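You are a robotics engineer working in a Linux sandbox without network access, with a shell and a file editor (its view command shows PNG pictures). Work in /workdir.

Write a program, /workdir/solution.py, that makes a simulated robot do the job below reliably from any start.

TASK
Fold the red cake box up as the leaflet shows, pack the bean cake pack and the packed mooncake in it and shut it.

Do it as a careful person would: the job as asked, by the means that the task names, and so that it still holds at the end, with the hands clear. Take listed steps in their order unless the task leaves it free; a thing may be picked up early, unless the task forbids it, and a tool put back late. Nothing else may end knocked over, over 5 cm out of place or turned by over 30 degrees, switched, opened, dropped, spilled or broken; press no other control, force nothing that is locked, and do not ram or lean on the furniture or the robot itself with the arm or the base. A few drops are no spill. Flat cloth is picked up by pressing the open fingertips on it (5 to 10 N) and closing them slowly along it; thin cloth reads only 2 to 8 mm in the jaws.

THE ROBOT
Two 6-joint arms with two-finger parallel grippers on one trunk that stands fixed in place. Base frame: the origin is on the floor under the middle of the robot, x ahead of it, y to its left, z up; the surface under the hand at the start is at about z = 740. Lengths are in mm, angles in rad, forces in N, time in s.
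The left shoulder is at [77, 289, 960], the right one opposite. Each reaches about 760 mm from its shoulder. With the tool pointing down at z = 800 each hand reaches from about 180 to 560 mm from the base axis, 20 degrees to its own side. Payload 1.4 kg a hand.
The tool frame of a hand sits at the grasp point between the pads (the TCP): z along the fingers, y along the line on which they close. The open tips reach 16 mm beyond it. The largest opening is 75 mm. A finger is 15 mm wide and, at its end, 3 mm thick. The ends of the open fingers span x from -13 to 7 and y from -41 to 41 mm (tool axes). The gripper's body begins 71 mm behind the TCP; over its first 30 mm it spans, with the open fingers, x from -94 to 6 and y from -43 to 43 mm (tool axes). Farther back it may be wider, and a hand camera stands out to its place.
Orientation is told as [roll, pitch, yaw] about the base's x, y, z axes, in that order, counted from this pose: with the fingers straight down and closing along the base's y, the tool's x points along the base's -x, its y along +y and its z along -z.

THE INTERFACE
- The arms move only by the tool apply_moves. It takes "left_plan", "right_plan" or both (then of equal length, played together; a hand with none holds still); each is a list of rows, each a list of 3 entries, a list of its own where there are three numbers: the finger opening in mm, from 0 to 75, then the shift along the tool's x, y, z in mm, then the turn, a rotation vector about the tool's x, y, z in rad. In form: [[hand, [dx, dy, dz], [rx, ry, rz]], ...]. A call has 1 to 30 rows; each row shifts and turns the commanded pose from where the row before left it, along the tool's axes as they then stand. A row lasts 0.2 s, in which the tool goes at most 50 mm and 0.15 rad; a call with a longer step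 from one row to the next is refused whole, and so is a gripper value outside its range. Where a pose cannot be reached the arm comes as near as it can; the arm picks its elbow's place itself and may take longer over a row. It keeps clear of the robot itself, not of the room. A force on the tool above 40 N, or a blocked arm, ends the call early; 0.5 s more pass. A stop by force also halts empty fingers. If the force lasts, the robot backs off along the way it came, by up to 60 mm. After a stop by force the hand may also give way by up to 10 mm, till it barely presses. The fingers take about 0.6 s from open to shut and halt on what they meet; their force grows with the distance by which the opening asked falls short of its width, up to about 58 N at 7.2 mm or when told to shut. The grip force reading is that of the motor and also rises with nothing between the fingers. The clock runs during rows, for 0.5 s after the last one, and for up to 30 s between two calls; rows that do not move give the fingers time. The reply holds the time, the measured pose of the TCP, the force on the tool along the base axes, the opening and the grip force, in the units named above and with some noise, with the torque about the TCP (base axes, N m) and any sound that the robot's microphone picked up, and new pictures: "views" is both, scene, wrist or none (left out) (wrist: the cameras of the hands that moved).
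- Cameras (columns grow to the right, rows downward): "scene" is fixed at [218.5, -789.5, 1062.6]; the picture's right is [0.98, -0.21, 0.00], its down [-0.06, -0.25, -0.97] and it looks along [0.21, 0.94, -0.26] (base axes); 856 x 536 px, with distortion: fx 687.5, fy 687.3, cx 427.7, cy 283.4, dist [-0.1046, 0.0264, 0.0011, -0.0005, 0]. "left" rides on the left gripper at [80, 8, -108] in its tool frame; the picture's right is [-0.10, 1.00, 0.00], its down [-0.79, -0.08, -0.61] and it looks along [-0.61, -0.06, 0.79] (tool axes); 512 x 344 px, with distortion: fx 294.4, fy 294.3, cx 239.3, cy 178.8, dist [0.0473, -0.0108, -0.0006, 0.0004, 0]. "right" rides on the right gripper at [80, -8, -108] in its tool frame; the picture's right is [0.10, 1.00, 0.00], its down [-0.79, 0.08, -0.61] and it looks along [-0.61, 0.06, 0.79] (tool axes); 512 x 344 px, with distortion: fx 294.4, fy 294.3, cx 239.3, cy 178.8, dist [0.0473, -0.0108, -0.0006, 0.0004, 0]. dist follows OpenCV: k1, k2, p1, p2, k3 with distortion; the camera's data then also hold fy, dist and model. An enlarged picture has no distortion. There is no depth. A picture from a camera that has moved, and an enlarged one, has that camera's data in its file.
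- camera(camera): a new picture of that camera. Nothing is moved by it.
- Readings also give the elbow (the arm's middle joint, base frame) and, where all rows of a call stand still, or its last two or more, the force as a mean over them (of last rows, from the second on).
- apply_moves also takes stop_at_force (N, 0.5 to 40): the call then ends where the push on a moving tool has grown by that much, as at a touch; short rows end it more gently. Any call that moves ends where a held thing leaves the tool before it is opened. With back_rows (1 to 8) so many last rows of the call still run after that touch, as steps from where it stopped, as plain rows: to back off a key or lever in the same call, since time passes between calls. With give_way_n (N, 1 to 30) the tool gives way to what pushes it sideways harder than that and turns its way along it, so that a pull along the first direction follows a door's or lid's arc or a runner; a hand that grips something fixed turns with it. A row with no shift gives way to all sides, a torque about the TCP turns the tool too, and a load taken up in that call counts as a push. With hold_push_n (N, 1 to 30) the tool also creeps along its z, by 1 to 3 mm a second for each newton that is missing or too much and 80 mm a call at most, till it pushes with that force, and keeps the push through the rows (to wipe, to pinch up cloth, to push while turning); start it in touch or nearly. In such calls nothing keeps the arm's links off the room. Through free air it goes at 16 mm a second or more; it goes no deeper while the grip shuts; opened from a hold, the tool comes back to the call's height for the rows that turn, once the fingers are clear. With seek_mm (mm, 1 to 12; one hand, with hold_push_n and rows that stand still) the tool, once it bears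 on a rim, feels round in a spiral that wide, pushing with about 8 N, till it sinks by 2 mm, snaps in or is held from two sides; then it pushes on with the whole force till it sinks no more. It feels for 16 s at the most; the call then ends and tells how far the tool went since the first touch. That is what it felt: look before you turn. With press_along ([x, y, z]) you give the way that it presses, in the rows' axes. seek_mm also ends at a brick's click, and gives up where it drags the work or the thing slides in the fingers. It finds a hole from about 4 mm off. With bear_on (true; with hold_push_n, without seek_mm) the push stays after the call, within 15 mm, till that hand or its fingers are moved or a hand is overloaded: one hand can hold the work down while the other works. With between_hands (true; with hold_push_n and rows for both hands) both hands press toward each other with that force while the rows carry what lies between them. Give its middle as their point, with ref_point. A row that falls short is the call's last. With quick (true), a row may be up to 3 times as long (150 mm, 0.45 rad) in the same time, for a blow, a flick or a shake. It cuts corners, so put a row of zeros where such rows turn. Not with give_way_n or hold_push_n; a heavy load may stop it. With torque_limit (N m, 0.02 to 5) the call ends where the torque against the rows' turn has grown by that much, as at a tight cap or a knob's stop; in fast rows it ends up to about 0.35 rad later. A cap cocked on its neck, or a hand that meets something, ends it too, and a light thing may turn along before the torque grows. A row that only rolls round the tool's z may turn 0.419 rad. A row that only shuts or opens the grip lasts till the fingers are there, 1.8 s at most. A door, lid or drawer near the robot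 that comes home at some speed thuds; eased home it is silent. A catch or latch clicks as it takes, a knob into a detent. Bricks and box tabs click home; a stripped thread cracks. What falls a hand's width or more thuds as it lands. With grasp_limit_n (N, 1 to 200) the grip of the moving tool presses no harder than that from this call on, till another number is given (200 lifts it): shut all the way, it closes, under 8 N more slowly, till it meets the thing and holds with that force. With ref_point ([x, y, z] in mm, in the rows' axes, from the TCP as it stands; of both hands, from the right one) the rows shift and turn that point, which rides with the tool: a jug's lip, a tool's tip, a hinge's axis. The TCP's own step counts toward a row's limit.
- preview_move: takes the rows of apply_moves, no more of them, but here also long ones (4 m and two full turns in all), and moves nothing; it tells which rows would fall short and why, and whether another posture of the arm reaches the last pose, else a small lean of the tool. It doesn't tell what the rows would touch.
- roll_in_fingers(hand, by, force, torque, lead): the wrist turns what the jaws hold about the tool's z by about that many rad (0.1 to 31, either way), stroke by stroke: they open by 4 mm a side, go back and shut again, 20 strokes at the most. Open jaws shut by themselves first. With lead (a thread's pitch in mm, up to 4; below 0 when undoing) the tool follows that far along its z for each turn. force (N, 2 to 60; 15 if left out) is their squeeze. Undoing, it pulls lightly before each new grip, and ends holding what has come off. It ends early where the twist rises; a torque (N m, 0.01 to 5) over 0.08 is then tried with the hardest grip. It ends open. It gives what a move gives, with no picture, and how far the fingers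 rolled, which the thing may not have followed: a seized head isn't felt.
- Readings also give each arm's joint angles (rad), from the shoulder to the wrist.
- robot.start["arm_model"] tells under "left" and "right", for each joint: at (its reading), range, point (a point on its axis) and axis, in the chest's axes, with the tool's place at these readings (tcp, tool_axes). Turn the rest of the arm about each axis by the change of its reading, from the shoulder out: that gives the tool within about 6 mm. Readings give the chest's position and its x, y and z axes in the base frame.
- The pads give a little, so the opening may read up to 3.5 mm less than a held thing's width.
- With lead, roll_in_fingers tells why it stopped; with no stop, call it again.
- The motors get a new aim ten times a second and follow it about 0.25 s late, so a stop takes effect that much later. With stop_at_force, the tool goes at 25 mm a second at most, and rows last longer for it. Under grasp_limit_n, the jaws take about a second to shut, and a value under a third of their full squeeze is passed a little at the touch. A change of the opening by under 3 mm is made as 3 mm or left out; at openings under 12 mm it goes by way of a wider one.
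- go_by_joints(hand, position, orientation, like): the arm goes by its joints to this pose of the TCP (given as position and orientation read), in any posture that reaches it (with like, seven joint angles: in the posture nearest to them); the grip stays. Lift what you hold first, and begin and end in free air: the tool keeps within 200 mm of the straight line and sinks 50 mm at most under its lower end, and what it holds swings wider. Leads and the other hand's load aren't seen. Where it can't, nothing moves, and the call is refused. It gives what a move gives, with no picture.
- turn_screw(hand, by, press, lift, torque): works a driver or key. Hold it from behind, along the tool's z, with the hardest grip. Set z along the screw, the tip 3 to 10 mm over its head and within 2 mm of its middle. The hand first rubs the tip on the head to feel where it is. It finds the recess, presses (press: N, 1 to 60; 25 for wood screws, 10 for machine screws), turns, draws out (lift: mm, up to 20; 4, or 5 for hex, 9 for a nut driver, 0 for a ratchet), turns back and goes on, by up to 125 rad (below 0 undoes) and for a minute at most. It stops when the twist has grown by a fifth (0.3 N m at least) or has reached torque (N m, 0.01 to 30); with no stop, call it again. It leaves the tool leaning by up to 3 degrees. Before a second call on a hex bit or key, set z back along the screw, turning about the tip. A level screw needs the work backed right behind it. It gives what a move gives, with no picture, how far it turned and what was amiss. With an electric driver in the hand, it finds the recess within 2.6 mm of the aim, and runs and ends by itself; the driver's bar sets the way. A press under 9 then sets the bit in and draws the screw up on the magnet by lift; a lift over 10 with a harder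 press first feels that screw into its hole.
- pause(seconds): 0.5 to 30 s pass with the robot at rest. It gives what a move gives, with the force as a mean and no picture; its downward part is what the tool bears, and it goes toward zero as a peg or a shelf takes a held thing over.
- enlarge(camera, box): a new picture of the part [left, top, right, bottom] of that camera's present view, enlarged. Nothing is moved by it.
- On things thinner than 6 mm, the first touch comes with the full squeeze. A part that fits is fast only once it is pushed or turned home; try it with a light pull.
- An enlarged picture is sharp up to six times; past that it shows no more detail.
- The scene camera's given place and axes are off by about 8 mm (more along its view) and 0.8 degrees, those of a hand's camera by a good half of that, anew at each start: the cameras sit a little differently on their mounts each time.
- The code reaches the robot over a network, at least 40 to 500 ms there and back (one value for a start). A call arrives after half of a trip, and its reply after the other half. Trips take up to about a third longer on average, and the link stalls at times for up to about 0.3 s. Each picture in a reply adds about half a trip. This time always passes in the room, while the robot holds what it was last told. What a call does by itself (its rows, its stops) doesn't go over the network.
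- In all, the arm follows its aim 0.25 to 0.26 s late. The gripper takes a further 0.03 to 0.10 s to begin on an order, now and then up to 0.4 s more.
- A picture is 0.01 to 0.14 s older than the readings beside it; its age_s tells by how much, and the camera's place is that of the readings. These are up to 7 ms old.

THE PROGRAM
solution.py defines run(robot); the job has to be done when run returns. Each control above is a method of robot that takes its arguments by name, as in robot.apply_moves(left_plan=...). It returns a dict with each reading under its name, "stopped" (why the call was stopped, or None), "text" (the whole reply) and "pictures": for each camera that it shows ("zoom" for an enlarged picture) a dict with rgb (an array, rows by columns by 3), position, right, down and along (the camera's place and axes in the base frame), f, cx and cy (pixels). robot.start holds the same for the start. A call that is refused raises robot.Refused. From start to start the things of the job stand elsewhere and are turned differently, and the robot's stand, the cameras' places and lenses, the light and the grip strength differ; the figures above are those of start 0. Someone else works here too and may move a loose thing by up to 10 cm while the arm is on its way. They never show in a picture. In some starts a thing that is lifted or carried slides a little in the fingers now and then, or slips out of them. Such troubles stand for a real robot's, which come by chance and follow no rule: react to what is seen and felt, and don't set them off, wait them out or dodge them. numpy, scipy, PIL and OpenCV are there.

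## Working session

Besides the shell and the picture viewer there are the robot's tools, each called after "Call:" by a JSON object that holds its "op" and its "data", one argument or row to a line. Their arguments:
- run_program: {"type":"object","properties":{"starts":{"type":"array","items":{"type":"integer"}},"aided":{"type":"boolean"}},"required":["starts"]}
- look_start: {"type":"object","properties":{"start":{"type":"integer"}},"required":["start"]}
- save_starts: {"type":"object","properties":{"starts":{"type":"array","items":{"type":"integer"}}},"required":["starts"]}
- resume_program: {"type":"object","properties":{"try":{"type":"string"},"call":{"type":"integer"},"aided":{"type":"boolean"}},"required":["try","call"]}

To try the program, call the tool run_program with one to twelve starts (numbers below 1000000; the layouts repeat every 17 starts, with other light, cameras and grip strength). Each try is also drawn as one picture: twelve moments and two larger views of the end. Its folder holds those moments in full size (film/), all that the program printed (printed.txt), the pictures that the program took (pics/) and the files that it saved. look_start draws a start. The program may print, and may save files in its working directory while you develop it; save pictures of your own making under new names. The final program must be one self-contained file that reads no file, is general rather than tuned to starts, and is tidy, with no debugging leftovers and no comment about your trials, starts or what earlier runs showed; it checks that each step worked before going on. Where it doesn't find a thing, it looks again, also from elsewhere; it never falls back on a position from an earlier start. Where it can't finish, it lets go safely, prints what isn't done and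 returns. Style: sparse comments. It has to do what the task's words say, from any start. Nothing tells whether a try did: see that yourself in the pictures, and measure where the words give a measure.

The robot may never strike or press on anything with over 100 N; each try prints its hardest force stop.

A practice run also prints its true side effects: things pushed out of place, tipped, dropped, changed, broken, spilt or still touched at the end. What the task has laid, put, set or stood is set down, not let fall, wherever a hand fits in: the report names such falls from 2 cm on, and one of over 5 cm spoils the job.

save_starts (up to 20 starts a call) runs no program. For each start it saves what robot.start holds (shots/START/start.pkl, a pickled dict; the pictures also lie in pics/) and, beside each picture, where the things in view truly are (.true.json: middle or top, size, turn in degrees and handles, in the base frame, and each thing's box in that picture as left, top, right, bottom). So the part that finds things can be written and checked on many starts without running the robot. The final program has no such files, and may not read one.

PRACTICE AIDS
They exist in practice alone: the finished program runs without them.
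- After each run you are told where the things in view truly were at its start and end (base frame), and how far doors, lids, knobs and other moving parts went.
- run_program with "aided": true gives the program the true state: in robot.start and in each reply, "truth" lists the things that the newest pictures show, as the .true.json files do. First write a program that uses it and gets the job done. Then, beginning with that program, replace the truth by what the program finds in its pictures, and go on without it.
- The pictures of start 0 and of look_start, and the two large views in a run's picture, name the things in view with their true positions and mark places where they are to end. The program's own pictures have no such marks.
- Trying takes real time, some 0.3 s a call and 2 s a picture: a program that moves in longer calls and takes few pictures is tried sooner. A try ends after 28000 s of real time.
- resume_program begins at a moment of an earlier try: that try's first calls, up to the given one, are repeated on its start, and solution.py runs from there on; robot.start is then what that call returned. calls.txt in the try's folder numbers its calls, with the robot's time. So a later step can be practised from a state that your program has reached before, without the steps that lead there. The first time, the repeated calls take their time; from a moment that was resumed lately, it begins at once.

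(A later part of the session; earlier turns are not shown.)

```bash
cd /workdir; cat dev/src/b_see.py
```

```text
# ---------------------------------------------------------------- seeing

def rim_samples():
    """Points along the panels' edges: panel, u, v, outward normal, and whether the card is cut there."""
    rows = []
    for k, (name, panel) in enumerate(PANELS.items()):
        joined = [p for n, p in PANELS.items() if p.parent == name or n == panel.parent]
        for corner, edge, normal in zip(panel.corners, panel.edges, panel.normals):
            count = int(np.linalg.norm(edge) / 4)
            for u, v in corner + (np.arange(count)[:, None] + 0.5) / max(count, 1) * edge:
                notch = name == 'front' and abs(v) < 15 and u < -100
                tab = abs(v) > 225 and 19 < abs(u) < 46
                if not notch and not tab:
                    rows.append([k, u, v, *normal, all(p.beyond(np.array([[u, v]]) + normal)[0] > 0 for p in joined)])
    return np.array(rows)


def face_samples():
    grid = np.mgrid[-130:310:16, -232:233:16].reshape(2, -1).T
    return np.array([[k, u, v] for k, panel in enumerate(PANELS.values()) for u, v in grid[panel.beyond(grid) < -4]])


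RIM, FACE = rim_samples(), face_samples()


def placed(F, samples):
    M = np.array(list(F.values()))[samples[:, 0].astype(int)]
    return np.einsum('nij,nj->ni', M[:, :3, :2], samples[:, 1:3]) + M[:, :3, 3]


def borne_by(crease):
    """Which panels move with this crease."""
    moved = {crease}
    for name, panel in PANELS.items():
        if panel.parent in moved:
            moved.add(name)
    return np.array([name in moved for name in PANELS])


def depth(F, eye, rays):
    """How far each ray goes till it meets the box."""
    nearest = np.full(len(rays), np.inf)
    for name, M in F.items():
        o, d = (eye - M[:3, 3]) @ M[:3, :3], rays @ M[:3, :3]
        t = -o[2] / (d[:, 2] + 1e-12)
        hit = (t > 0) & (PANELS[name].beyond(o[:2] + t[:, None] * d[:, :2]) < 0.8)
        nearest[hit] = np.minimum(nearest, t)[hit]
    return nearest


def redness(rgb):
    return (rgb[..., 0] - rgb[..., 1]) / (rgb[..., 0] + rgb[..., 1] + 12)


def is_red(rgb):
    return (redness(rgb) > 0.25) & (rgb[..., 1] - rgb[..., 2] < 0.14 * rgb[..., 0] + 4)


def is_hand(rgb):
    return (rgb.max(-1) < 95) & (redness(rgb) < 0.22) & (rgb[..., 2] - rgb[..., 0] < 0.2 * rgb[..., 2] + 4)


class Shot:
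    """A picture of a hand's camera, with the readings that go with it."""

    def __init__(self, reply, s, arm):
        picture, hand = reply['pictures'][HAND[s]], HAND[s]
        self.s, self.opening = s, reply[hand + '_opening']
        self.rgb = cv2.GaussianBlur(picture['rgb'].astype(np.float32), (0, 0), 0.7)
        self.focal, self.centre = np.array([picture['f'], picture['fy']]), np.array([picture['cx'], picture['cy']])
        self.dist = picture['dist']
        self.q, self.load = joints(reply, s), joint_load(reply, s, arm)

    def project(self, camera, points):
        p = (points - camera[:3, 3]) @ camera[:3, :3]
        x, y = (p[..., k] / np.maximum(p[..., 2], 1e-3) for k in (0, 1))
        r = np.minimum(x * x + y * y, 2)
        k1, k2, p1, p2, k3 = self.dist
        g = 1 + r * (k1 + r * (k2 + r * k3))
        bent = [x * g + 2 * p1 * x * y + p2 * (r + 2 * x * x), y * g + 2 * p2 * x * y + p1 * (r + 2 * y * y)]
        return np.stack(bent, -1) * self.focal + self.centre

    def inside(self, pixels, margin=3):
        return ((pixels > margin) & (pixels < np.array(self.rgb.shape[1::-1]) - 1 - margin)).all(-1)

    def colours(self, pixels):
        p = np.clip(pixels, -9, 9999).astype(np.float32).reshape(len(pixels), -1, 2)
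        rgb = cv2.remap(self.rgb, p[..., 0], p[..., 1], cv2.INTER_LINEAR, borderMode=cv2.BORDER_REPLICATE)
        return rgb.reshape(*pixels.shape[:-1], 3)

    def redmap(self, pixels):
        """1 on red, -1 on anything else, 0 where the picture doesn't tell."""
        rgb = self.colours(pixels)
        return np.where(is_red(rgb), 1, np.where(is_hand(rgb), 0, -1)) * self.inside(pixels)

    def rim(self, camera, F):
        """The edges that should show: the outline of the red, and the brown strips where the card is cut."""
        eye = camera[:3, 3]
        panel = RIM[:, 0].astype(int)
        M = np.array(list(F.values()))[panel]
        face = M[:, :3, 2] * np.sign(((eye - M[:, :3, 3]) * M[:, :3, 2]).sum(1))[:, None]
        middle, out = placed(F, RIM), np.einsum('nij,nj->ni', M[:, :3, :2], RIM[:, 3:5])
        keep = self.inside(self.project(camera, middle), 5) & ((middle - eye) @ camera[:3, 2] > 20)
        panel, face, middle, out, cut = panel[keep], face[keep], middle[keep], out[keep], RIM[keep, 5] > 0
        distance = np.linalg.norm(middle - eye, axis=1)
        ray = (middle - eye) / distance[:, None]
        across = np.cross(ray, np.cross(face, out))
        across *= (np.sign((across * out).sum(1)) / np.linalg.norm(across, axis=1))[:, None]
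        probe = across * np.maximum(3.5 / self.focal[0], 3.5 / distance)[:, None]
        outside, within, here = depth(F, eye, np.vstack([ray + probe, ray - probe, ray])).reshape(3, -1)
        outline = np.isinf(outside) & np.isfinite(within)
        width = -3 * (ray * out).sum(1) * self.focal[0] / distance
        strip = cut & (width > np.where(outline, 2.1, 1.3)) & (here > distance - 4) & (outside > distance - 4)
        keep = outline | strip
        points = (middle + 1.5 * face * ~strip[:, None])[keep]
        pixels = self.project(camera, points)
        along = self.project(camera, points + np.cross(face, out)[keep]) - pixels
        normal = along[:, ::-1] * [1, -1] / np.linalg.norm(along, axis=1)[:, None]
        normal *= np.sign(((self.project(camera, points + across[keep]) - pixels) * normal).sum(1))[:, None]
        return panel[keep], points, pixels, normal, np.where(strip, width, 0)[keep]

    def find(self, pixels, normal, width, reach):
        """Offsets along the normals to the nearest edge of red, or to the nearest cut edge where width is given."""
        pad = 16
        steps = np.arange(-2 * np.ceil(np.max(reach)) - pad, 2 * np.ceil(np.max(reach)) + pad + 1) / 2
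        rgb = self.colours(pixels[:, None] + steps[None, :, None] * normal[:, None])
        red, hand, ratio, level = is_red(rgb), is_hand(rgb), redness(rgb), rgb[..., 0] - rgb[..., 1]
        brown = (rgb[..., 1] - rgb[..., 2]) / (rgb[..., 0] + rgb[..., 1] + 12)
        rows, mid = np.arange(len(pixels))[:, None], np.arange(pad, len(steps) - pad)[None]
        gap = np.clip(np.round(width + 3), 6, pad - 2).astype(int)[:, None]
        strip = width[:, None] > 0

        def strength(at):
            ridge = sum(brown[rows, at + k * (gap // 4)] - brown[rows, at + k * gap] for k in (-1, 1))
            return np.where(strip, ridge, level[rows, at - 1] - level[rows, at + 1])

        before, peak, after = strength(mid - 1), strength(mid), strength(mid + 1)
        ends = (ratio[rows, mid + gap] < 0.15) & ~hand[rows, mid + gap]
        ends &= peak > 0.17 * (level[rows, mid - gap] - level[rows, mid + gap])
        stands_out = brown[rows, mid] - np.maximum(brown[rows, mid - gap], brown[rows, mid + gap]) > 0.022
        stands_out &= (peak > 0.06) & (rgb[rows, mid, 0] > rgb[rows, mid, 1])
        good = np.where(strip, stands_out, red[rows, mid - gap] & ends) & (peak >= before) & (peak > after)
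        good &= np.abs(steps[mid]) <= np.reshape(reach, (-1, 1))
        best = rows, np.where(good, np.abs(steps[mid]), 1e9).argmin(1)[:, None]
        offset = steps[best[1] + pad] + 0.25 * (before - after)[best] / ((before - 2 * peak + after)[best] - 1e-9)
        centre = len(steps) // 2
        return offset[:, 0], good.any(1), hand[:, centre - 7] | hand[:, centre + 7]


def joints(reply, s):
    return np.array(reply[HAND[s] + '_joint angles'])[JOINTS]


def joint_load(reply, s, arm):
    wrench = np.r_[np.array(reply[HAND[s] + '_force']) / 1000, reply[HAND[s] + '_wrist_torque']]
    return -arm.jacobian(joints(reply, s), np.eye(4))[1].T @ wrench


def read_pose(reply, s):
    R = Rotation.from_euler('xyz', reply[HAND[s] + '_orientation']).as_matrix()
    return frame(R @ FINGERS_DOWN, reply[HAND[s] + '_position'])


def fingertip_pixel(brightness, near):
    corner = np.round(near).astype(int) - [40, 36]
    window = brightness[corner[1]:corner[1] + 84, corner[0]:corner[0] + 80]
    window = cv2.resize(window, None, fx=4, fy=4, interpolation=cv2.INTER_CUBIC)
    dark, light = np.percentile(window, [3, 70])
    for _ in range(2):
        labels = cv2.connectedComponents((window < (dark + light) / 2).astype(np.uint8))[1]
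        y, x = np.nonzero(labels == np.bincount(labels[-1], minlength=2)[1:].argmax() + 1)
        if len(y) < 200 or y.min() < 20 or y.min() > len(window) - 30:
            raise Trouble('the fingertips do not show in the pictures')
        top, column = y.min(), x[(y >= y.min() + 4) & (y < y.min() + 12)].mean()
        strip = window[:, max(int(column) - 3, 0):int(column) + 4]
        dark, light = np.median(strip[top + 16:top + 28]), np.median(strip[top - 20:top - 8])
    return corner + np.array([column + 0.5, top]) / 4 - 0.5


# An arm's errors: joint offsets, sag, yield under load, the offsets' local part, its foot and its camera's mount.
ARM_MEAN = np.r_[np.zeros(6), 0, 0.06, 0.02, 0.12, 0.03, 0, np.array([-1.5, -1, -0.7, -4.5, -8, -8]) * 1e-3, np.zeros(18)]
LOCAL_SD = np.array([0.1, 0.1, 0.12, 0.25, 0.25, 0.25]) * DEG
ARM_SD = np.r_[np.full(6, 2 * DEG), np.full(6, 0.05), np.array([1, 0.7, 0.7, 2, 3, 4]) * 1e-3, LOCAL_SD,
               4, 4, 4, np.full(3, 0.6 * DEG), 4, 4, 8, np.full(3, 0.6 * DEG)]
ARM = {LEFT: np.arange(36), RIGHT: np.arange(36, 72)}
BOX = np.arange(72, 78)
PLACE, TILT, HEEL = BOX[[0, 1, 5]], BOX[4], np.array([61.5, 0, 0])
CREASE = {name: 78 + k for k, name in enumerate(CREASES)}


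Fit = namedtuple('Fit', 'score share x P guess amiss')


class Belief:
    """A Kalman estimate of the arms' errors, the box's place and the angles of its creases."""

    def __init__(self, start):
        self.arms = {s: Arm(start, s) for s in HAND}
        self.mounts, self.last_q = {}, {s: joints(start, s) for s in HAND}
        for s, hand in HAND.items():
            picture = start['pictures'][hand]
            axes = Rotation.from_matrix(np.array([picture[k] for k in ('right', 'down', 'along')]).T).as_matrix()
            self.mounts[s] = inv(read_pose(start, s)) @ frame(axes, picture['position'])
        self.x = np.r_[ARM_MEAN, ARM_MEAN, np.zeros(6 + len(CREASES))]
        self.P = np.diag(np.r_[ARM_SD, ARM_SD, 20, 20, 0.2, 0.05, 0.05, 8, np.full(len(CREASES), 0.1)] ** 2)

    def __getitem__(self, crease):
        return self.x[CREASE[crease]]

    def sd(self, crease):
        return np.sqrt(self.P[CREASE[crease], CREASE[crease]])

    @property
    def place(self):
        return self.x[PLACE]

    def reset(self, index, mean, sd):
        self.x[index] = mean
        self.P[index, :] = self.P[:, index] = 0
        self.P[index, index] = np.square(sd)

    def expect(self, creases):
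        for name, (mean, sd) in creases.items():
            self.reset(CREASE[name], mean, sd)

    def doubt(self, degrees, *creases):
        """These creases, if bent, may have given a little."""
        self.expect({name: (self[name], max(degrees, self.sd(name))) for name in creases if abs(self[name]) > 3})

    def loosen(self, mm, tilt):
        """The box may have moved by about so much, and may be tilted."""
        angles = list(CREASE.values())
        self.P[PLACE, PLACE] += np.square([mm, mm, 0.35 * mm])
        self.P[angles, angles] += (0.25 * tilt) ** 2
        self.reset(BOX[2:5], 0, [1.5 * tilt, tilt, tilt])

    def moved(self, place, mm):
        self.x[PLACE] = place
        self.loosen(mm, 0.3)

    def nearness(self, s, q):
        return np.exp(-np.linalg.norm(q - self.last_q[s]) / 0.8)

    def tool(self, s, q, load=0, x=None):
        """The tool's true pose at these joint readings, and its twists by the arm's errors."""
        offset, sag, give, local, foot = (self.x if x is None else x)[ARM[s][:30]].reshape(5, 6)
        arm = self.arms[s]
        M, points, axes = arm.chain(q)
        lever = (np.cross(apply(M, [-44, 0, -100]) - points, -UP) * axes).sum(1) / 1000
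        M, points, axes = arm.chain(q + offset + sag * lever + give * load + local * self.nearness(s, q))
        R, G = turn(foot[3:]), hinges(points, axes)
        twists = np.hstack([G, G * lever, G * load, G, slides(np.eye(3)), hinges(points[0], np.eye(3))])
        return frame(R, foot[:3] + points[0] - R @ points[0]) @ M, twists

    def camera(self, shot, x=None):
        x = self.x if x is None else x
        M, twists = self.tool(shot.s, shot.q, shot.load, x)
        mount = x[ARM[shot.s][30:]]
        C = M @ self.mounts[shot.s] @ frame(turn(mount[3:]), mount[:3])
        G = np.zeros((6, len(x)))
        G[:, ARM[shot.s]] = np.hstack([twists, slides(C[:3, :3].T), hinges(C[:3, 3], C[:3, :3].T)])
        return C, G

    def panels(self, x=None):
        x = self.x if x is None else x
        u, v, z, roll, pitch, yaw = x[BOX]
        R = turn([roll * DEG, pitch * DEG, 0])
        return fold({name: x[k] for name, k in CREASE.items()}, flat(u, v, yaw, TABLE + z) @ frame(R, HEEL - R @ HEEL))

    def panel_twists(self, F):
        B = F['base']
        G = {'base': np.zeros((6, len(self.x)))}
        G['base'][:, BOX] = np.hstack([slides(np.eye(3)), hinges(apply(B, HEEL), B[:3, :2].T) * DEG, hinges(B[:3, 3], UP) * DEG])
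        for name, k in CREASE.items():
            panel = PANELS[name]
            G[name] = G[panel.parent].copy()
            G[name][:, [k]] = hinges(apply(F[name], panel.at), F[name][:3, :3] @ panel.axis) * DEG
        return np.array(list(G.values()))

    def see_fingertips(self, shots):
        """Where the open fingertips stand in these pictures of one hand tells how its camera sits."""
        shot = shots[0]
        index = ARM[shot.s][30:]
        brightness = np.percentile([s.rgb.max(2) for s in shots], 80, axis=0).astype(np.float32)
        tips = np.array([[6, side * (shot.opening / 2 + 1.5), 16] for side in (-1, 1)])

        def pixels(mount):
            return shot.project(self.mounts[shot.s] @ frame(turn(mount[3:]), mount[:3]), tips).ravel()

        seen = np.concatenate([fingertip_pixel(brightness, near) for near in pixels(np.zeros(6)).reshape(2, 2)])
        x, H = self.x, np.zeros((4, len(self.x)))
        for _ in range(4):
            H[:, index] = np.transpose([pixels(x[index] + step) - pixels(x[index]) for step in np.eye(6) * 1e-3]) * 1e3
            gain = self.P @ H.T @ np.linalg.inv(H @ self.P @ H.T + 0.7 * np.eye(4))
            x = self.x + gain @ (seen - pixels(x[index]) + H @ (x - self.x))
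        self.x, self.P = x, self.P - gain @ H @ self.P

    def refine(self, shots, x, reaches):
        """Draws the model's edges onto the pictures' edges, searching less widely each round."""
        prior = np.linalg.inv(self.P)
        for limit in reaches:
            F = self.panels(x)
            twists, parts = self.panel_twists(F), []
            for shot in shots:
                C, G = self.camera(shot, x)
                panel, points, pixels, normal, width = shot.rim(C, F)
                if len(panel):
                    g = np.stack([((shot.project(C, points + e / 10) - pixels) * normal).sum(1) * 10 for e in np.eye(3)], 1)
                    J = np.einsum('ni,nij->nj', np.c_[g, np.cross(points, g)], twists[panel] - G)
                    reach = np.clip(3 * np.sqrt((J @ self.P * J).sum(1)), min(4, limit), limit)
                    offset, found, _ = shot.find(pixels, normal, width, reach)
                    parts.append(np.c_[offset, reach, 1 + np.linalg.norm(g, axis=1), J][found])
            data = np.vstack(parts + [np.zeros((0, 3 + len(x)))])
            (offset, reach, noise), J, step = data[:, :3].T, data[:, 3:], np.zeros(len(x))
            for _ in range(6):
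                weight = (1 + ((offset - J @ step) / (0.35 * reach)) ** 2) ** -2 / np.maximum(noise, reach / 3) ** 2
                information = prior + J.T @ (J * weight[:, None])
                step = np.linalg.solve(information, J.T @ (weight * offset) + prior @ (self.x - x))
            x = x + step
        return x, information

    def support(self, shots, x):
        """For each panel: how many edge samples the pictures bear out, how many should show, and a score."""
        F, count = self.panels(x), len(PANELS)
        faces, hits, due, amiss = placed(F, FACE), np.zeros(count), np.zeros(count), np.zeros(count)
        for shot in shots:
            C = self.camera(shot, x)[0]
            panel, _, pixels, normal, width = shot.rim(C, F)
            if len(panel):
                offset, found, hidden = shot.find(pixels, normal, width, 4)
                hits += np.bincount(panel, found * np.exp(-offset ** 2 / 12), count)
                due += np.bincount(panel, found | ~hidden, count)
            amiss += np.bincount(FACE[:, 0], shot.redmap(shot.project(C, faces)) < 0, count)
        return hits, due, hits - 0.25 * due - amiss

    def scan_crease(self, shots, x, name):
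        k, sd = CREASE[name], self.sd(name)
        angles = np.arange(max(self.x[k] - 2.6 * sd, -45), min(self.x[k] + 2.6 * sd, 180), 1.2 if name in ('back', 'lid') else 2.5)
        trials = np.tile(x, (len(angles) + 1, 1))
        trials[1:, k] = angles
        scores = [self.support(shots, trial)[2].sum() - 0.7 * ((trial[k] - self.x[k]) / sd) ** 2 for trial in trials]
        return trials[np.argmax(scores)]

    def scan_place(self, shots, mm, degrees):
        """The place nearby at which the box covers red and has none around it."""
        F = self.panels()
        faces, halo = placed(F, FACE), placed(F, np.c_[RIM[::2, 0], RIM[::2, 1:3] + 12 * RIM[::2, 3:5]])
        views = []
        for shot in shots:
            C = self.camera(shot)[0]
            clear = halo[np.isinf(depth(F, C[:3, 3], halo - C[:3, 3]))]
            views.append((shot, C, np.vstack([faces[::2], clear]), np.r_[np.ones(len(faces[::2])), -np.ones(len(clear))]))
        here = best = self.place
        while mm > 8:
            grid = np.mgrid[-mm:mm:15j, -mm:mm:15j, 0:0:1j].reshape(3, -1).T + [*best[:2], 0]
            scores = []
            for yaw in best[2] + np.linspace(-degrees, degrees, 13):
                total = 0
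                for shot, C, points, sign in views:
                    turned = apply(flat(0, 0, yaw) @ inv(flat(*here)), points)
                    total = total + np.minimum(shot.redmap(shot.project(C, turned + grid[:, None])) * sign, 0.4).sum(1)
                scores.append((total.max(), *grid[total.argmax(), :2], yaw))
            best, mm, degrees = np.array(max(scores)[1:]), mm / 4, degrees / 4
        return best

    def variant(self):
        other = copy.copy(self)
        other.x, other.P = self.x.copy(), self.P.copy()
        return other

    def guesses(self, shots, search):
        """The box as expected, tipped back onto its lid, or shoved elsewhere."""
        guesses = [self]
        if search and 8 < self['back'] < 55:
            guesses.append(self.variant())
            guesses[1].reset([TILT, CREASE['back']], self['back'], 8)
            guesses[1].P[TILT, CREASE['back']] = guesses[1].P[CREASE['back'], TILT] = 55
        yield from guesses
        for guess in guesses if search else ():
            shoved = guess.variant()
            shoved.reset(PLACE, guess.scan_place(shots, *search), [15, 15, 5])
            yield shoved

    def fit(self, shots):
        unsure = [name for name in CREASES if self.sd(name) > 4]
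        x, information = self.refine(shots, self.x, (28, 22, 16, 11, 7, 5, 3, 3))
        for _ in range(2 if unsure else 0):
            for name in unsure:
                x = self.scan_crease(shots, x, name)
            x, information = self.refine(shots, x, (9, 6, 4, 3, 3))
        hits, due, score = self.support(shots, x)
        amiss = [name for name in CREASES if name not in unsure and hits @ borne_by(name) < 0.6 * (due @ borne_by(name)) - 5]
        return Fit(score.sum(), hits.sum() / max(due.sum(), 50), x, np.linalg.inv(information), self, amiss)

    def see(self, shots, search=None):
        """Takes in these pictures, if the model can be made to match them."""
        for shot in shots:
            local, keep = ARM[shot.s][18:24], 0.85 * self.nearness(shot.s, shot.q)
            self.x[local] *= keep
            self.P[local, :] *= keep
            self.P[:, local] *= keep
            self.P[local, local] += (1 - keep ** 2) * LOCAL_SD ** 2
            self.last_q[shot.s] = shot.q
        fits = []
        for guess in self.guesses(shots, search):
            fits.append(guess.fit(shots))
            if fits[-1].share > 0.7:
                break
        best = max(fits, key=lambda fit: fit.score)
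        if search and best.amiss:
            guess = best.guess.variant()
            guess.expect({name: (guess[name], 12) for name in best.amiss})
            other = guess.fit(shots)
            best = other if other.score > best.score + 8 else best
        if best.share > 0.5:
            self.x, self.P = best.x, best.P
        return best.share > 0.5

    def find_blank(self, shots):
        """Starts from the largest red patch on the table's plane."""
        grid = np.dstack([*np.mgrid[0:900:8, -700:700:8], np.full((113, 175), TABLE)])
        votes = sum(shot.redmap(shot.project(self.camera(shot)[0], grid)) for shot in shots)
        count, labels, stats, _ = cv2.connectedComponentsWithStats((votes > 0).astype(np.uint8))
        if count < 2:
            return False
        self.x[BOX[:2]] = grid[labels == 1 + stats[1:, cv2.CC_STAT_AREA].argmax()].mean(0)[:2] - [50, 0]
        return self.see(shots, search=(100, 60))
```

```bash
cd /workdir; cat dev/src/c_move.py
```

```text
# ---------------------------------------------------------------- moving

class Stopped(Trouble):
    pass


class Way(NamedTuple):
    """A waypoint: the fingertips' pose, the force they push with, the jaws' opening. None keeps what was."""
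    pose: np.ndarray = None
    force: np.ndarray = 0
    opening: float = None


def steps_between(A, B, mm, rad):
    return max(np.linalg.norm(B[:3, 3] - A[:3, 3]) / mm, np.linalg.norm(turn_of(A[:3, :3].T @ B[:3, :3])) / rad)


def fractions(count):
    count = max(1, int(np.ceil(count)))
    return np.arange(1, count + 1) / count


class Rig:
    """Moves the hands in the box's frame, making up for the arms' errors, friction and softness."""

    def __init__(self, robot):
        self.robot, self.reply, self.belief = robot, robot.start, Belief(robot.start)
        self.opening = {s: 75 for s in HAND}
        self.heard, self.holder, self.locked = '', None, set()
        self.settle()

    def settle(self):
        self.aim = {s: read_pose(self.reply, s) for s in HAND}
        self.state = {s: (joints(self.reply, s), np.zeros(6), np.zeros(3)) for s in HAND}

    @property
    def box(self):
        return flat(*self.belief.place)

    def gap(self, s):
        return self.reply[HAND[s] + '_opening']

    def tip(self, s):
        load = joint_load(self.reply, s, self.belief.arms[s])
        return inv(self.box) @ self.belief.tool(s, joints(self.reply, s), load)[0] @ TIP

    def true_tip(self, s, q, lead, force):
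        load = (lead + self.belief.arms[s].give(q, force)) * STIFFNESS
        return self.belief.tool(s, q, load)[0] @ TIP

    def planned(self, s):
        return inv(self.box) @ self.true_tip(s, *self.state[s])

    def advance(self, s, state, goal, force):
        """The joints, their lead over friction and the force in the next row."""
        arm, (q, lead, _) = self.belief.arms[s], state
        error = arm.tool(q) @ TIP @ inv(self.true_tip(s, q, lead, force))
        new, miss, lean = arm.solve(error @ goal, q, force)
        if miss > 8 or lean > 30:
            raise Stopped(f'a place is out of the {HAND[s]} hand\'s reach')
        return new, np.clip(lead + 3 * (new - q), -LAG_DOWN, LAG_UP), force

    def complete(self, s, ways):
        path = [Way(self.planned(s), self.box[:3, :3].T @ self.state[s][2], self.opening[s])]
        for way in ways if isinstance(ways, list) else [ways]:
            pose, force, opening = way if isinstance(way, Way) else Way(way)
            path.append(Way(path[-1].pose if pose is None else pose, force * np.ones(3),
                            path[-1].opening if opening is None else opening))
        return path

    def go(self, ways, step=25, smooth=False, **options):
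        """Takes the hands through their waypoints together; with smooth, the opening changes along the way."""
        paths = {s: self.complete(s, way) for s, way in ways.items()}
        box, state, rows = self.box, dict(self.state), []
        for i in range(1, max(map(len, paths.values()))):
            legs = {s: [path[min(k, len(path) - 1)] for k in (i - 1, i)] for s, path in paths.items()}
            for t in fractions(max(max(steps_between(a.pose, b.pose, step, 0.09), np.linalg.norm(b.force - a.force) / 2)
                                   for a, b in legs.values())):
                rows.append({})
                for s, (a, b) in legs.items():
                    force = box[:3, :3] @ (a.force + t * (b.force - a.force))
                    q, lead, _ = state[s] = self.advance(s, state[s], box @ between(a.pose, b.pose, t), force)
                    arm, opening = self.belief.arms[s], a.opening + t * (b.opening - a.opening) if smooth else b.opening
                    rows[-1][s] = arm.tool(q + lead + arm.give(q, force)), float(opening)
        self.state = state
        self.send(rows, **options)

    def work(self, s, ways, press=12, counter=0.5, **options):
        """One hand works while the other holds the box down and pushes back."""
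        braced = [Way(force=-press * UP - counter * way.force * [1, 1, 0]) for way in self.complete(s, ways)[1:]]
        self.go({s: ways, -s: braced}, **options)

    def send(self, rows, carrying=False, **options):
        while rows:
            fine, last = [], self.aim
            for row in rows:
                count = max(steps_between(last[s], row[s][0], 40, 0.14) for s in row)
                fine += [{s: (between(last[s], aim, t), opening) for s, (aim, opening) in row.items()} for t in fractions(count)]
                last = {s: row[s][0] for s in row}
            batch, rows, plans = fine[:30], fine[30:], {}
            for s in last:
                aims = [self.aim[s]] + [row[s][0] for row in batch]
                moves = [inv(A) @ B for A, B in zip(aims, aims[1:])]
                plans[HAND[s] + '_plan'] = [[row[s][1], M[:3, 3].tolist(), turn_of(M[:3, :3]).tolist()] for row, M in zip(batch, moves)]
            self.reply = self.robot.apply_moves(**plans, **options)
            self.heard += str(self.reply.get('heard') or '')
            short = [f'{key}: {value}' for key, value in self.reply.items() if 'out of reach' in key]
            why = self.reply['stopped'] or (short and short[0])
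            number = why and re.search(r'row (\d+)', why)
            done = min(int(number[1]), len(batch)) if number else len(batch)
            for s, (aim, opening) in batch[done - 1].items():
                self.aim[s], self.opening[s] = aim, opening
            if why and 'held thing left' in why and not carrying:
                rows = [{**{s: (self.aim[s], float(self.opening[s])) for s in HAND}, **row} for row in fine[done - 1:]]
                self.aim = {s: read_pose(self.reply, s) for s in HAND}
                rows[:0] = [{s: (between(self.aim[s], aim, t), o) for s, (aim, o) in rows[0].items()} for t in (0.3, 0.6)]
            elif why:
                idle = {s: (self.aim[s], self.state[s]) for s in HAND if short and s not in last}
                self.settle()
                for s, kept in idle.items():
                    self.aim[s], self.state[s] = kept
                for s in last if short else ():
                    self.aim[s] = self.aim_by_torque(s)
                raise Stopped(why)

    def aim_by_torque(self, s):
        arm = self.belief.arms[s]
        return arm.tool(joints(self.reply, s) + joint_load(self.reply, s, arm) / STIFFNESS)

    def grip(self, s, opening, rows=3, **options):
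        self.go({s: [Way(opening=opening)] * rows}, **options)

    def shoot(self, hands=HAND):
        replies = {s: {**self.reply, **self.robot.camera(camera=HAND[s])} for s in hands}
        return [Shot(reply, s, self.belief.arms[s]) for s, reply in replies.items()]

    def glance(self, *hands):
        return self.belief.see(self.shoot(hands or HAND))


def viewing(s, yaw, pitch, roll, target, distance):
    """The pose in which the hand's camera looks at the target from this distance."""
    M = sided(s, 0, 0, 0, yaw, pitch, roll)
    sight = np.array([81, 8 * s, -124]) + distance * np.array([-0.61, -0.06 * s, 0.79])
    return shift(M, *(np.multiply(target, [1, s, 1]) - M[:3, :3] @ sight))


OUTLOOKS = [(-60, -15, 0, (20, 0, 70), 400), (-90, -5, 0, (20, 30, 50), 400), (-25, -10, -25, (40, 20, 50), 380),
            (-90, -25, 0, (0, -20, 40), 380)]


def resting(s, k=0):
    return Way(viewing(s, *OUTLOOKS[k]), opening=75)


def look(rig, *creases):
    """Finds the box again with the free hands' cameras, and from elsewhere till these creases are made out."""
    belief, free, seen = rig.belief, [s for s in HAND if s != rig.holder], False
    for k in range(len(OUTLOOKS)):
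        rig.go({s: [resting(s, k), Way()] for s in free})
        shots = rig.shoot()
        seen = belief.see(shots, None if seen else (130, 35)) or seen
        if seen and all(belief.sd(name) < 3 for name in creases):
            break
    if k:
        rig.go({s: resting(s) for s in free})
    if not seen:
        raise Trouble('the box cannot be made out')


def back_off(rig, hands=HAND):
    """Lets go and draws the hands back along their fingers, then aside."""
    rig.holder = None
    for s in hands:
        M = rig.planned(s)
        back = M @ frame(origin=[0, 0, -np.clip(130 - M[2, 3], 20, 100)])
        aside = shift(back, v=s * max(190 - s * back[1, 3], 0), z=max(110 - back[2, 3], 0))
        for ways in ([Way(opening=min(rig.gap(s) + 16, 75))] * 3, [back], [aside]):
            with suppress(Stopped):
                rig.go({s: ways}, step=15)


def ensure(rig, what, done, action, tries=4):
    """Repeats the action till the pictures show that it has worked."""
    for attempt in range(tries):
        if done():
            return
        try:
            action(attempt)
        except Stopped as stop:
            print(f'{what}: {stop}')
            back_off(rig)
            rig.belief.loosen(15, 2)
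            look(rig)
    if not done():
        raise Trouble(what)
```

```bash
cd /workdir; cat dev/src/d_fold.py
```

```text
# ---------------------------------------------------------------- getting ready

def survey(rig):
    """Finds the flat blank, and learns from it how the cameras sit."""
    belief, shots = rig.belief, []
    belief.moved([330, 0, 0], 0)
    for view in ((0, 15, 0, (60, 150, 0), 420), (-40, 10, 0, (20, 130, 0), 420), (20, 10, 10, (60, 300, 0), 420)):
        rig.go({s: [viewing(s, *view), Way()] for s in HAND})
        shots += rig.shoot()
    for s in HAND:
        belief.see_fingertips([shot for shot in shots if shot.s == s])
    if not belief.find_blank(shots):
        raise Trouble('the flat box is not to be found')
    return shots


def calibrate(rig):
    """Looks at the blank from postures like those of the work, to learn each arm's errors."""
    for s in HAND:
        for view in ((-90, -20, 0, (0, -10, 0), 300), (-90, 0, 30, (60, 40, 0), 300), (-90, 10, -15, (0, 40, 0), 300),
                     (-45, 0, 0, (60, 20, 0), 240), (0, 15, 0, (50, 60, 0), 380), (30, 5, 0, (90, 80, 0), 260),
                     (30, 0, -40, (80, 20, 0), 330), (35, -12, -45, (170, 0, 45), 330), (0, -10, -15, (140, 80, 0), 260)):
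            with suppress(Stopped):
                rig.go({s: [shift(viewing(s, *view), max(330 - rig.belief.place[0], 0)), Way()]})
            rig.glance(s)
        rig.go({s: resting(s)})


def offset_to(rig, place):
    return xy_yaw(inv(rig.box) @ flat(*place))


def stands_at(rig, place, mm=15, degrees=5):
    return (np.abs(offset_to(rig, place)) < [mm, mm, degrees]).all()


def clear_of_trunk(rig):
    return np.clip(270 - rig.belief.place[0], 0, 40)


def shove(rig, place, press=8):
    """Both hands press on the flat side flaps and draw the blank along; it follows only in part."""
    offset = offset_to(rig, place)
    offset /= max(1, np.linalg.norm(offset[:2]) / 80, abs(offset[2]) / 14)
    grips = {s: leaning(s, clear_of_trunk(rig), 125, 3, 25, -80 - s * rig.belief.place[2]) for s in HAND}
    G, ways = flat(*offset * [1.3, 1.3, 1.7], 0), {}
    for s, M in grips.items():
        way = (G @ M - M)[:3, 3]
        force = 0.55 * press * way / max(np.linalg.norm(way), 10) - press * UP
        ways[s] = ([M, Way(force=-press * UP), Way(force=force)] + [Way(between(np.eye(4), G, t) @ M, force) for t in fractions(3)]
                   + [Way(force=-press * UP), Way(), shift(G @ M, z=70)])
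    rig.go({s: [Way(shift(M, z=70), opening=0), shift(M, z=20)] for s, M in grips.items()})
    rig.go(ways, step=12)
    rig.belief.moved(xy_yaw(rig.box @ flat(*offset, 0)), 5 + 0.2 * np.linalg.norm(offset[:2]) + abs(offset[2]))
    rig.belief.doubt(3, 'back')
    look(rig)


def drag_blank(rig, place, mm=12, degrees=5):
    ensure(rig, 'moving the blank', lambda: stands_at(rig, place, mm, degrees), lambda _: shove(rig, place), 8)


# ---------------------------------------------------------------- front and back wall

def press_on(rig, s, M, force=12, others={}):
    rig.go({s: [shift(M, z=5), Way(force=-force * UP)], **others}, step=12)


def lift_edge(rig, s, u, edge, length, top, lift, pitch, press):
    """Sets a pad against a flat flap's cut edge and swings the flap up by friction."""
    out = np.array([0, s, 0.0])

    def at(v, z):
        return rolled(s, [u, s * v, z], 8, pitch) @ frame(origin=-37.5 * out)

    def pad():
        return apply(rig.tip(s), 37.5 * out)[1:] * [s, 1]

    def arc(angle, clear=0):
        c, sn = cos_sin(angle)
        force = min(angle / 19, 1) * lift * (c * UP - sn * out) - 6 * (c * out + sn * UP)
        return Way(at(v - length + (length + clear) * c, z + (length + clear) * sn), force * (clear == 0))

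    rig.go({s: [Way(at(edge + 10, 50), opening=75), at(edge + 9, 14), Way()]})
    rig.glance(s)
    rig.go({s: [at(edge + 8, 3), Way(at(edge + 8, 0), -3 * UP)]}, step=6)
    z = pad()[1]
    rig.work(s, [Way(at(edge - 3, z), -3 * UP - 3 * out), Way(force=-3 * UP - 7 * out)], press, step=4)
    v, z = pad()
    rig.work(s, [arc(a) for a in np.linspace(0, top, int(top / 6) + 2)], press, step=8)
    rig.work(s, [arc(top, 5), arc(top, 18), at(v + 12, z + length + 20)], press, step=10)


def bend_wing(rig, attempt):
    """A bend in the lid's left wing lets a finger get under the lid."""
    hold = leaning(RIGHT, 175, 45, 0, 30, -55)
    rig.go({LEFT: pose(198, 110, 70, 0, -8), RIGHT: Way(shift(hold, z=50), opening=0)})
    press_on(rig, RIGHT, hold)
    lift_edge(rig, LEFT, 198, 133, 56, 55 + 4 * attempt, 2, -8, 12)
    rig.go({RIGHT: [shift(hold, z=8), shift(hold, z=50)]})
    rig.belief.expect({'left wing': (18, 10)})
    rig.belief.loosen(5, 0.3)
    look(rig, 'left wing')


def bend_back(rig, attempt):
    hold, top = leaning(RIGHT, clear_of_trunk(rig), 35, 0, 32), 60 + 3 * attempt

    def wedge(v, z, force=0):
        return Way(pose(198, v, z, 18, 0, -58), np.array([0, -force, 0]), 0)

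    def arc(angle, force=0, v=55):
        c, s = cos_sin(angle)
        yaw, roll = np.interp(angle, [30, 70], [18, 0]), np.interp(angle, [40, 80], [-58, -45])
        return Way(pose(61.5 + 135 * c, v, 135 * s, yaw, 0, roll), force * np.array([-s, 0, c]))

    rig.go({RIGHT: [Way(), Way(shift(hold, z=50), opening=0)], LEFT: [pose(130, 200, 130, 10, -5, -30), wedge(160, 40), wedge(150, 15)]})
    rig.glance(LEFT)
    press_on(rig, RIGHT, hold, others={LEFT: [wedge(140, 6), wedge(135, 5)]})
    rig.work(LEFT, [wedge(100, 5, 1), wedge(80, 8, 2), wedge(55, 14, 3)], counter=1.3, step=8)
    rig.go({LEFT: [arc(a, 1.2) for a in np.linspace(10, top, 6)]}, step=12)
    rig.go({LEFT: [arc(a) for a in np.linspace(top - 15, 15, 3)] + [arc(15, v=160), pose(130, 200, 130, 10, -5, -30)]})
    rig.go({RIGHT: [shift(hold, z=8), shift(hold, z=60)]})
    rig.belief.expect({'back': (28, 12), 'left wing': (25, 8), 'lid': (0, 2)})
    rig.belief.loosen(8, 0.5)
    look(rig, 'back')


def bend_front(rig, attempt):
    """With the front wall held on the table, lifting the rest by the lid breaks in its crease."""
    hold, back, top = leaning(RIGHT, -105, 35, 0, 32), rig.belief['back'], 60 + 4 * attempt

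    def arc(tilt, angle, force=0, v=58):
        (c, s), (c2, s2) = cos_sin(tilt), cos_sin(tilt + angle)
        yaw, roll = np.interp(tilt + angle, [45, 90], [28, 0]), np.interp(tilt + angle, [50, 90], [-60, -45])
        return Way(pose(-61.5 + 123 * c + 90 * c2, v, max(123 * s + 90 * s2, 6), yaw, 0, roll), force * np.array([-s2, 0, c2]), 0)

    rig.go({RIGHT: [Way(), Way(shift(hold, z=50), opening=0)], LEFT: [pose(110, 200, 120, 10, 0, -35), arc(0, back - 16, v=170)]})
    press_on(rig, RIGHT, hold, others={LEFT: [arc(0, back - 16, v=100), arc(0, back - 16)]})
    rig.go({LEFT: [arc(0, back - 4)] + [arc(t, back + min(t, 22) - 4, 1) for t in np.linspace(10, top, 6)]}, step=15)
    rig.go({LEFT: [arc(t, back - 4) for t in np.linspace(top - 10, 20, 4)]}, step=20)
    rig.go({RIGHT: [shift(hold, z=z) for z in (5, 15, 30, 70)],
            LEFT: [arc(12, back - 4), arc(5, back - 6), arc(0, back - 16), arc(0, back - 16, v=170)]}, step=15)
    rig.go({LEFT: pose(90, 200, 130, 10, 0, -35)})
    rig.belief.expect({'front': (24, 10), 'back': (back - 4, 7)})
    rig.belief.loosen(10, 1)
    look(rig, 'front', 'back')


def overfold(rig, arc, angle, top, press):
    """Pushes ever harder till the wall has gone to `top`: it springs back by nearly half."""
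    for force in (6, 9, 12, 14, 16, 18):
        if angle() > top - 2:
            break
        rig.work(LEFT, [arc(min(angle() + 6, top + 2), force)], press, 0, step=4)


def raise_front(rig, attempt):
    hold, start = leaning(RIGHT, 18, 55, 0, 33), min(rig.belief['front'], 80)

    def arc(angle, force=0):
        c, s = cos_sin(angle)
        low, r = lookup(angle, [70, 100], [(20, 68), (0, 52)])
        M = pose(-61.5 - r * c - 5 * s, 45, max(r * s - low, 6) + 1.5 - 4 * min(c, 0), -90, -25)
        return Way(M, force * (angle > start + 5) * np.array([s, 0, c]), 0)

    def angle():
        u, _, z = rig.tip(LEFT)[:3, 3]
        return 180 - np.degrees(np.arctan2(z - 1.5, u + 61.5) - 4.5 / np.hypot(z, u + 61.5))

    first = arc(start).pose
    rig.go({LEFT: Way(shift(first, -12, 0, 70), opening=0), RIGHT: Way(shift(hold, z=70), opening=0)})
    press_on(rig, RIGHT, hold, 13)
    rig.go({LEFT: [shift(first, -12), shift(first, -10)]}, step=12)
    rig.work(LEFT, [arc(a, 2.5) for a in np.arange(start, 91, 10)], 13, step=8)
    rig.work(LEFT, [arc(a, 3.5) for a in range(100, 141, 10)], step=8)
    overfold(rig, arc, angle, 157 + 4 * attempt, 10)
    rig.work(LEFT, [arc(a) for a in range(140, 79, -15)] + [pose(-95, 45, 100, -90, -25)], step=12)
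    rig.go({RIGHT: [shift(hold, z=6), shift(hold, z=100)]})
    rig.belief.expect({'front': (85, 12), 'left front ear': (-25, 14), 'right front ear': (-25, 14)})
    rig.belief.doubt(5, 'back')
    rig.belief.loosen(10, 0.5)
    look(rig, 'front')


def raise_back(rig, attempt):
    hold, start = pose(-15, -125, 0, 0, 0, 38), min(rig.belief['back'], 78)

    def arc(angle, force=0, r=162, inward=0, v=60):
        c, s = cos_sin(angle)
        t = np.interp(r, [50, 162], [1, 0])
        yaw, roll = np.interp(angle, [20, 75], [35, 0]) - 25 * t, np.interp(angle, [50, 90], [-58, -45]) + 12 * t
        M = pose(61.5 + r * c + 4 * t * s, v - 10 * t, max(r * s, 6) + t * (1.5 - 4 * c), yaw, 0, roll)
        return Way(M, force * np.array([-s, 0, c]) - inward * np.array([c, 0, s]), 0)

    def angle():
        u, _, z = rig.tip(LEFT)[:3, 3]
        return np.degrees(np.arctan2(z - 1.5, u - 61.5) + 4 / np.hypot(z, u - 61.5))

    rig.go({RIGHT: [Way(shift(hold, z=110), opening=0), shift(hold, z=30)], LEFT: [pose(100, 200, 130, 20, 0, -40), arc(start - 12, v=170)]})
    press_on(rig, RIGHT, hold, 9)
    rig.go({LEFT: [arc(start - 12, v=100), arc(start - 12)]})
    rig.work(LEFT, [arc(a, 1.1) for a in np.linspace(start, 130, 11)], 9, step=15)
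    rig.work(LEFT, [arc(132 if r > 90 else 135, 200 / r, r, 120 / r) for r in (140, 120, 100, 80, 65, 50)], 9, step=9)
    overfold(rig, lambda a, force: arc(a, force, 50), angle, 157 + 4 * attempt, 9)
    rig.go({LEFT: [arc(a, r=r) for a, r in np.linspace((angle(), 50), (80, 150), 8)] + [arc(70, v=170)]}, step=20)
    rig.go({RIGHT: [shift(hold, z=6), shift(hold, z=110)], LEFT: [Way(), pose(40, 200, 160, 0, -5, -30)]})
    rig.belief.expect({'back': (85, 12), 'left back ear': (-25, 14), 'right back ear': (-25, 14), 'lid': (0, 5), 'left wing': (25, 8)})
    rig.belief.loosen(10, 0.5)
    look(rig, 'back')


# ---------------------------------------------------------------- ears and side walls

def let_go(rig):
    s = rig.holder
    if s:
        M = rig.planned(s)
        rig.go({s: [Way(opening=30)] * 3 + [shift(M, 0, 12 * s, 42), shift(M, 0, 80 * s, 90), resting(s)]})
        rig.holder = None
        rig.belief.loosen(3, 0.3)


def hold_box(rig, s):
    """Pinches the front wall and bears down on it."""
    M = leaning(s, -61.5, 46, 38, 35)
    for _ in range(3):
        if rig.holder == s:
            return
        let_go(rig)
        rig.go({s: [Way(shift(M, 0, 30 * s, 70), opening=50), shift(M, 0, 18 * s, 34), M]}, step=15)
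        rig.grip(s, 0, 4, grasp_limit_n=200)
        rig.go({s: Way(shift(M, z=-1), -8 * UP)})
        rig.holder = s
        if not 0.5 < rig.gap(s) < 7:
            let_go(rig)
        rig.belief.expect({'front': (90, 4)})
        rig.belief.loosen(5, 0.5)
        look(rig)
    if rig.holder != s:
        raise Trouble('holding the box')


def carry_box(rig, s, place):
    def attempt(_):
        hold_box(rig, s)
        G, M = flat(*offset_to(rig, place), 0), shift(rig.planned(s), z=1)
        rig.go({s: [M] + [between(np.eye(4), G, t) @ M for t in fractions(3)] + [Way(force=-8 * UP)],
                -s: [Way()] + [between(np.eye(4), G, t) @ rig.planned(-s) for t in fractions(3)]}, step=15)
        rig.belief.moved(place, 8)
        look(rig)

    ensure(rig, 'moving the box', lambda: stands_at(rig, place, 12, 7), attempt)


def fold_ear(rig, s, wall):
    name, end = f'{HAND[s]} {wall} ear', 1 if wall == 'back' else -1
    upright, start = rig.belief[wall] - 3, min(rig.belief[name], 60)
    turns = ([(30, 0, -58), (45, 15, -45), (45, 15, -45), (60, 15, -45)] if wall == 'back' else
             [(-115, -30, 30), (-115, -30, 30), (-105, -45, 5), (-105, -45, 0)])

    def arc(angle, clear=5, force=0, r=45, up=0):
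        F = fold({wall: upright, name: angle})[name]
        u, v, z = apply(F, [end * 79.5, s * (85 + r), -clear])
        return Way(sided(s, u, s * v, z + up, *lookup(angle, [20, 50, 120, 150], turns)), force * F[:3, 2], 0)

    via = sided(s, 20, 200, 130, 20, 0, -45) if wall == 'back' else sided(s, -50, 200, 110, -80, -15)
    rig.go({s: [via, arc(start, 10, r=100, up=70), arc(start, 18, r=90), arc(start, 18)]})
    rig.go({s: [arc(a, force=1.2) for a in np.linspace(start, 90, 9)] + [arc(a, force=1.5) for a in range(105, 160, 15)]
            + [arc(160, force=2.5)]}, step=10)
    rig.go({s: [arc(a) for a in range(130, 69, -15)] + [arc(70, 25), arc(70, 50, up=60), via]}, step=15)
    rig.belief.expect({name: (70, 35), wall: (rig.belief[wall], 4)})
    rig.belief.loosen(4, 0.5)
    look(rig, name)


def nudge_back(rig, s):
    """The back wall's crease has some slack: a light push on the wing stands it upright."""
    def at(angle, v=112):
        c, sn = cos_sin(angle)
        return sided(s, 67.5 + 135 * c, v, 135 * sn, 20, 0, -50)

    via = sided(s, 40, 200, 130, 20, 0, -45)
    rig.go({s: [Way(via, opening=0), at(62, 175), at(62)]})
    rig.go({s: [at(80), Way(at(97), np.array([-0.5, 0, 0]))]}, step=8)
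    rig.go({s: [at(72), at(72, 175), via]}, step=12)
    rig.belief.expect({'back': (88, 5), 'lid': (0, 4)})
    look(rig, 'back')


def flatten_wing(rig):
    def at(wing, lid, clear=5):
        return pose(*spot({'back': 88, 'lid': lid, 'left wing': wing}, 'left wing', 198, 122, clear), 20, 0, -50)

    wing, lid, via = rig.belief['left wing'], rig.belief['lid'], pose(0, 190, 150, 20, 0, -45)
    rig.go({LEFT: [Way(via, opening=0), shift(at(wing, lid), -20, 50), at(wing, lid, 15)]})
    rig.go({LEFT: [Way(at(wing, lid), np.array([0.5, 0, 0])), Way(at(0, -14), np.array([2, 0, 0])),
                   Way(at(-25, -20), np.array([2, -0.5, 0]))]}, step=8)
    rig.go({LEFT: [at(0, -8), at(10, -4, 20), shift(at(10, -4, 20), 0, 50), via]}, step=15)
    rig.belief.expect({'left wing': (5, 10), 'lid': (-6, 6)})
    look(rig, 'left wing')


def bend_side(rig, s, attempt):
    rig.go({s: sided(s, -35, 200, 100, 0, -6)})
    lift_edge(rig, s, -35, 227.5, 68, 65, 2.8, -6, 8)
    rig.belief.expect({HAND[s] + ' inner': (18, 10), HAND[s] + ' top': (0, 3), HAND[s] + ' outer': (0, 2)})
    rig.belief.loosen(4, 0.5)
    look(rig, HAND[s] + ' inner')


def roll_side(rig, s):
    """Raises the side, rolls its inner wall over the ears, squeezes it home and presses the tabs into their slots."""
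    names, u, pitch = [f'{HAND[s]} {part}' for part in ('outer', 'top', 'inner')], -22, -18

    def at(angles, r, roll, opening=0, push=0, pull=0):
        F = fold(dict(zip(names, angles)))[names[2]]
        M = rolled(s, apply(F, [u, s * (163.1 + r), -2 if opening else -3]), roll, pitch)
        return Way(M @ frame(origin=[0, s * (opening / 2 + min(opening, 1.5)), 0]), push * F[:3, 2] + pull * s * F[:3, 1], opening)

    rig.heard = ''
    rig.go({s: [Way(sided(s, u, 260, 60, 0, 0, -30), opening=0), sided(s, u, 245, 15, 0, 0, -50)]})
    for step, ways in (
            (10, [sided(s, u, 205, 7, 0, 0, -50), at((0, 12, 30), 28, 52, 0, 1), at((15, 15, 38), 25, 50, 0, 2),
                  at((30, 16, 36), 22, 47, 10, 2), at((45, 14, 33), 19, 42, 35, 2), at((60, 13, 33), 19, 38, 52, 2)]),
            (6, [at((75, 14, 33), 19, 35, 52, 2), at((90, 17, 38), 19, 32, 52, 3, 1), at((90, 42, 48), 19, 28, 52, 8, 1.5)]),
            (4, [at((90, 70, 50), 19, 22, 52, 8, 5)]),
            (4, [at((90, 100, 50), 20, 14, 48, 7, 7)]),
            (5, [at((90, 95, 55), 36, 4, 46, 3, 4), at((90, 88, 60), 50, -8, 46, 3, 1)]),
            (3, [at((90, 80, 75), 50, -8, 34, 3, -2), at((90, 75, 90), 50, -8, 26, 2, -3), at((90, 72, 105), 50, -7, 15, 1, -3)])):
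        rig.work(s, ways, 8, 0.8, step=step, smooth=True)
    M = sided(s, u, 85, 24, 0, pitch)
    rig.go({s: [Way(M, opening=0)] + [Way()] * 3})
    v = rig.tip(s)[1, 3]
    rig.grip(s, 0, grasp_limit_n=9)
    rig.go({s: [Way(M, -10 * UP), Way(shift(M, z=-14), -18 * UP)]}, step=4)
    rig.go({s: shift(M, z=-10)})
    rig.grip(s, 24, grasp_limit_n=200)
    M = pose(u + 12, v - 3 * s, 74, 0, pitch)
    rig.go({s: [shift(M, -8, 2 * s, -20), shift(M, z=16)] + [Way(opening=0)] * 3})
    rig.go({s: [M, Way(M, -4 * UP)]}, step=5)
    if rig.tip(s)[2, 3] > 62:
        rig.go({s: Way(M, -23 * UP)})
    rig.go({s: [M, shift(M, 0, 10 * s, 40)]})
    if 'click' in rig.heard:
        rig.locked.add(s)
        rig.belief.expect({**{name: (90, 2) for name in names + [HAND[s] + ' front ear', HAND[s] + ' back ear']},
                           'front': (90, 1.5), 'back': (90, 1.5)})
    else:
        rig.belief.expect({name: (50, 18) for name in names})
    rig.belief.expect({'lid': (rig.belief['lid'], 4)})
    rig.belief.loosen(6, 0.5)
    look(rig)


def build_side(rig, s, place):
    belief, side = rig.belief, HAND[s]

    def held(action, *args):
        carry_box(rig, -s, place)
        hold_box(rig, -s)
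        action(rig, *args)

    if s == LEFT:
        ensure(rig, 'flattening the wing', lambda: belief['left wing'] < 14, lambda _: held(flatten_wing))
    for wall in ('back', 'front'):
        ear = f'{side} {wall} ear'
        ensure(rig, f'folding the {ear}', lambda: belief[ear] > 74, lambda _: held(fold_ear, s, wall))
    ensure(rig, f'bending the {side} side', lambda: belief[side + ' inner'] > 13, lambda n: held(bend_side, s, n))
    ensure(rig, 'standing the back wall up', lambda: belief['back'] > 84 or rig.locked, lambda _: held(nudge_back, s))
    held(roll_side, s)


def fold_box(rig, near, far, middle):
    belief = rig.belief
    for what, crease, least, step, place in (
            ('bending the wing', 'left wing', 12, bend_wing, near), ('bending the back wall', 'back', 18, bend_back, near),
            ('bending the front wall', 'front', 16, bend_front, far), ('raising the front wall', 'front', 83, raise_front, far),
            ('raising the back wall', 'back', 83, raise_back, far)):
        def attempt(number):
            drag_blank(rig, place, 14, 7)
            step(rig, number)

        ensure(rig, what, lambda: belief[crease] > least, attempt, 5)
    for s in (RIGHT, LEFT):
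        ensure(rig, f'locking the {HAND[s]} side', lambda: s in rig.locked, lambda _: build_side(rig, s, middle))
```

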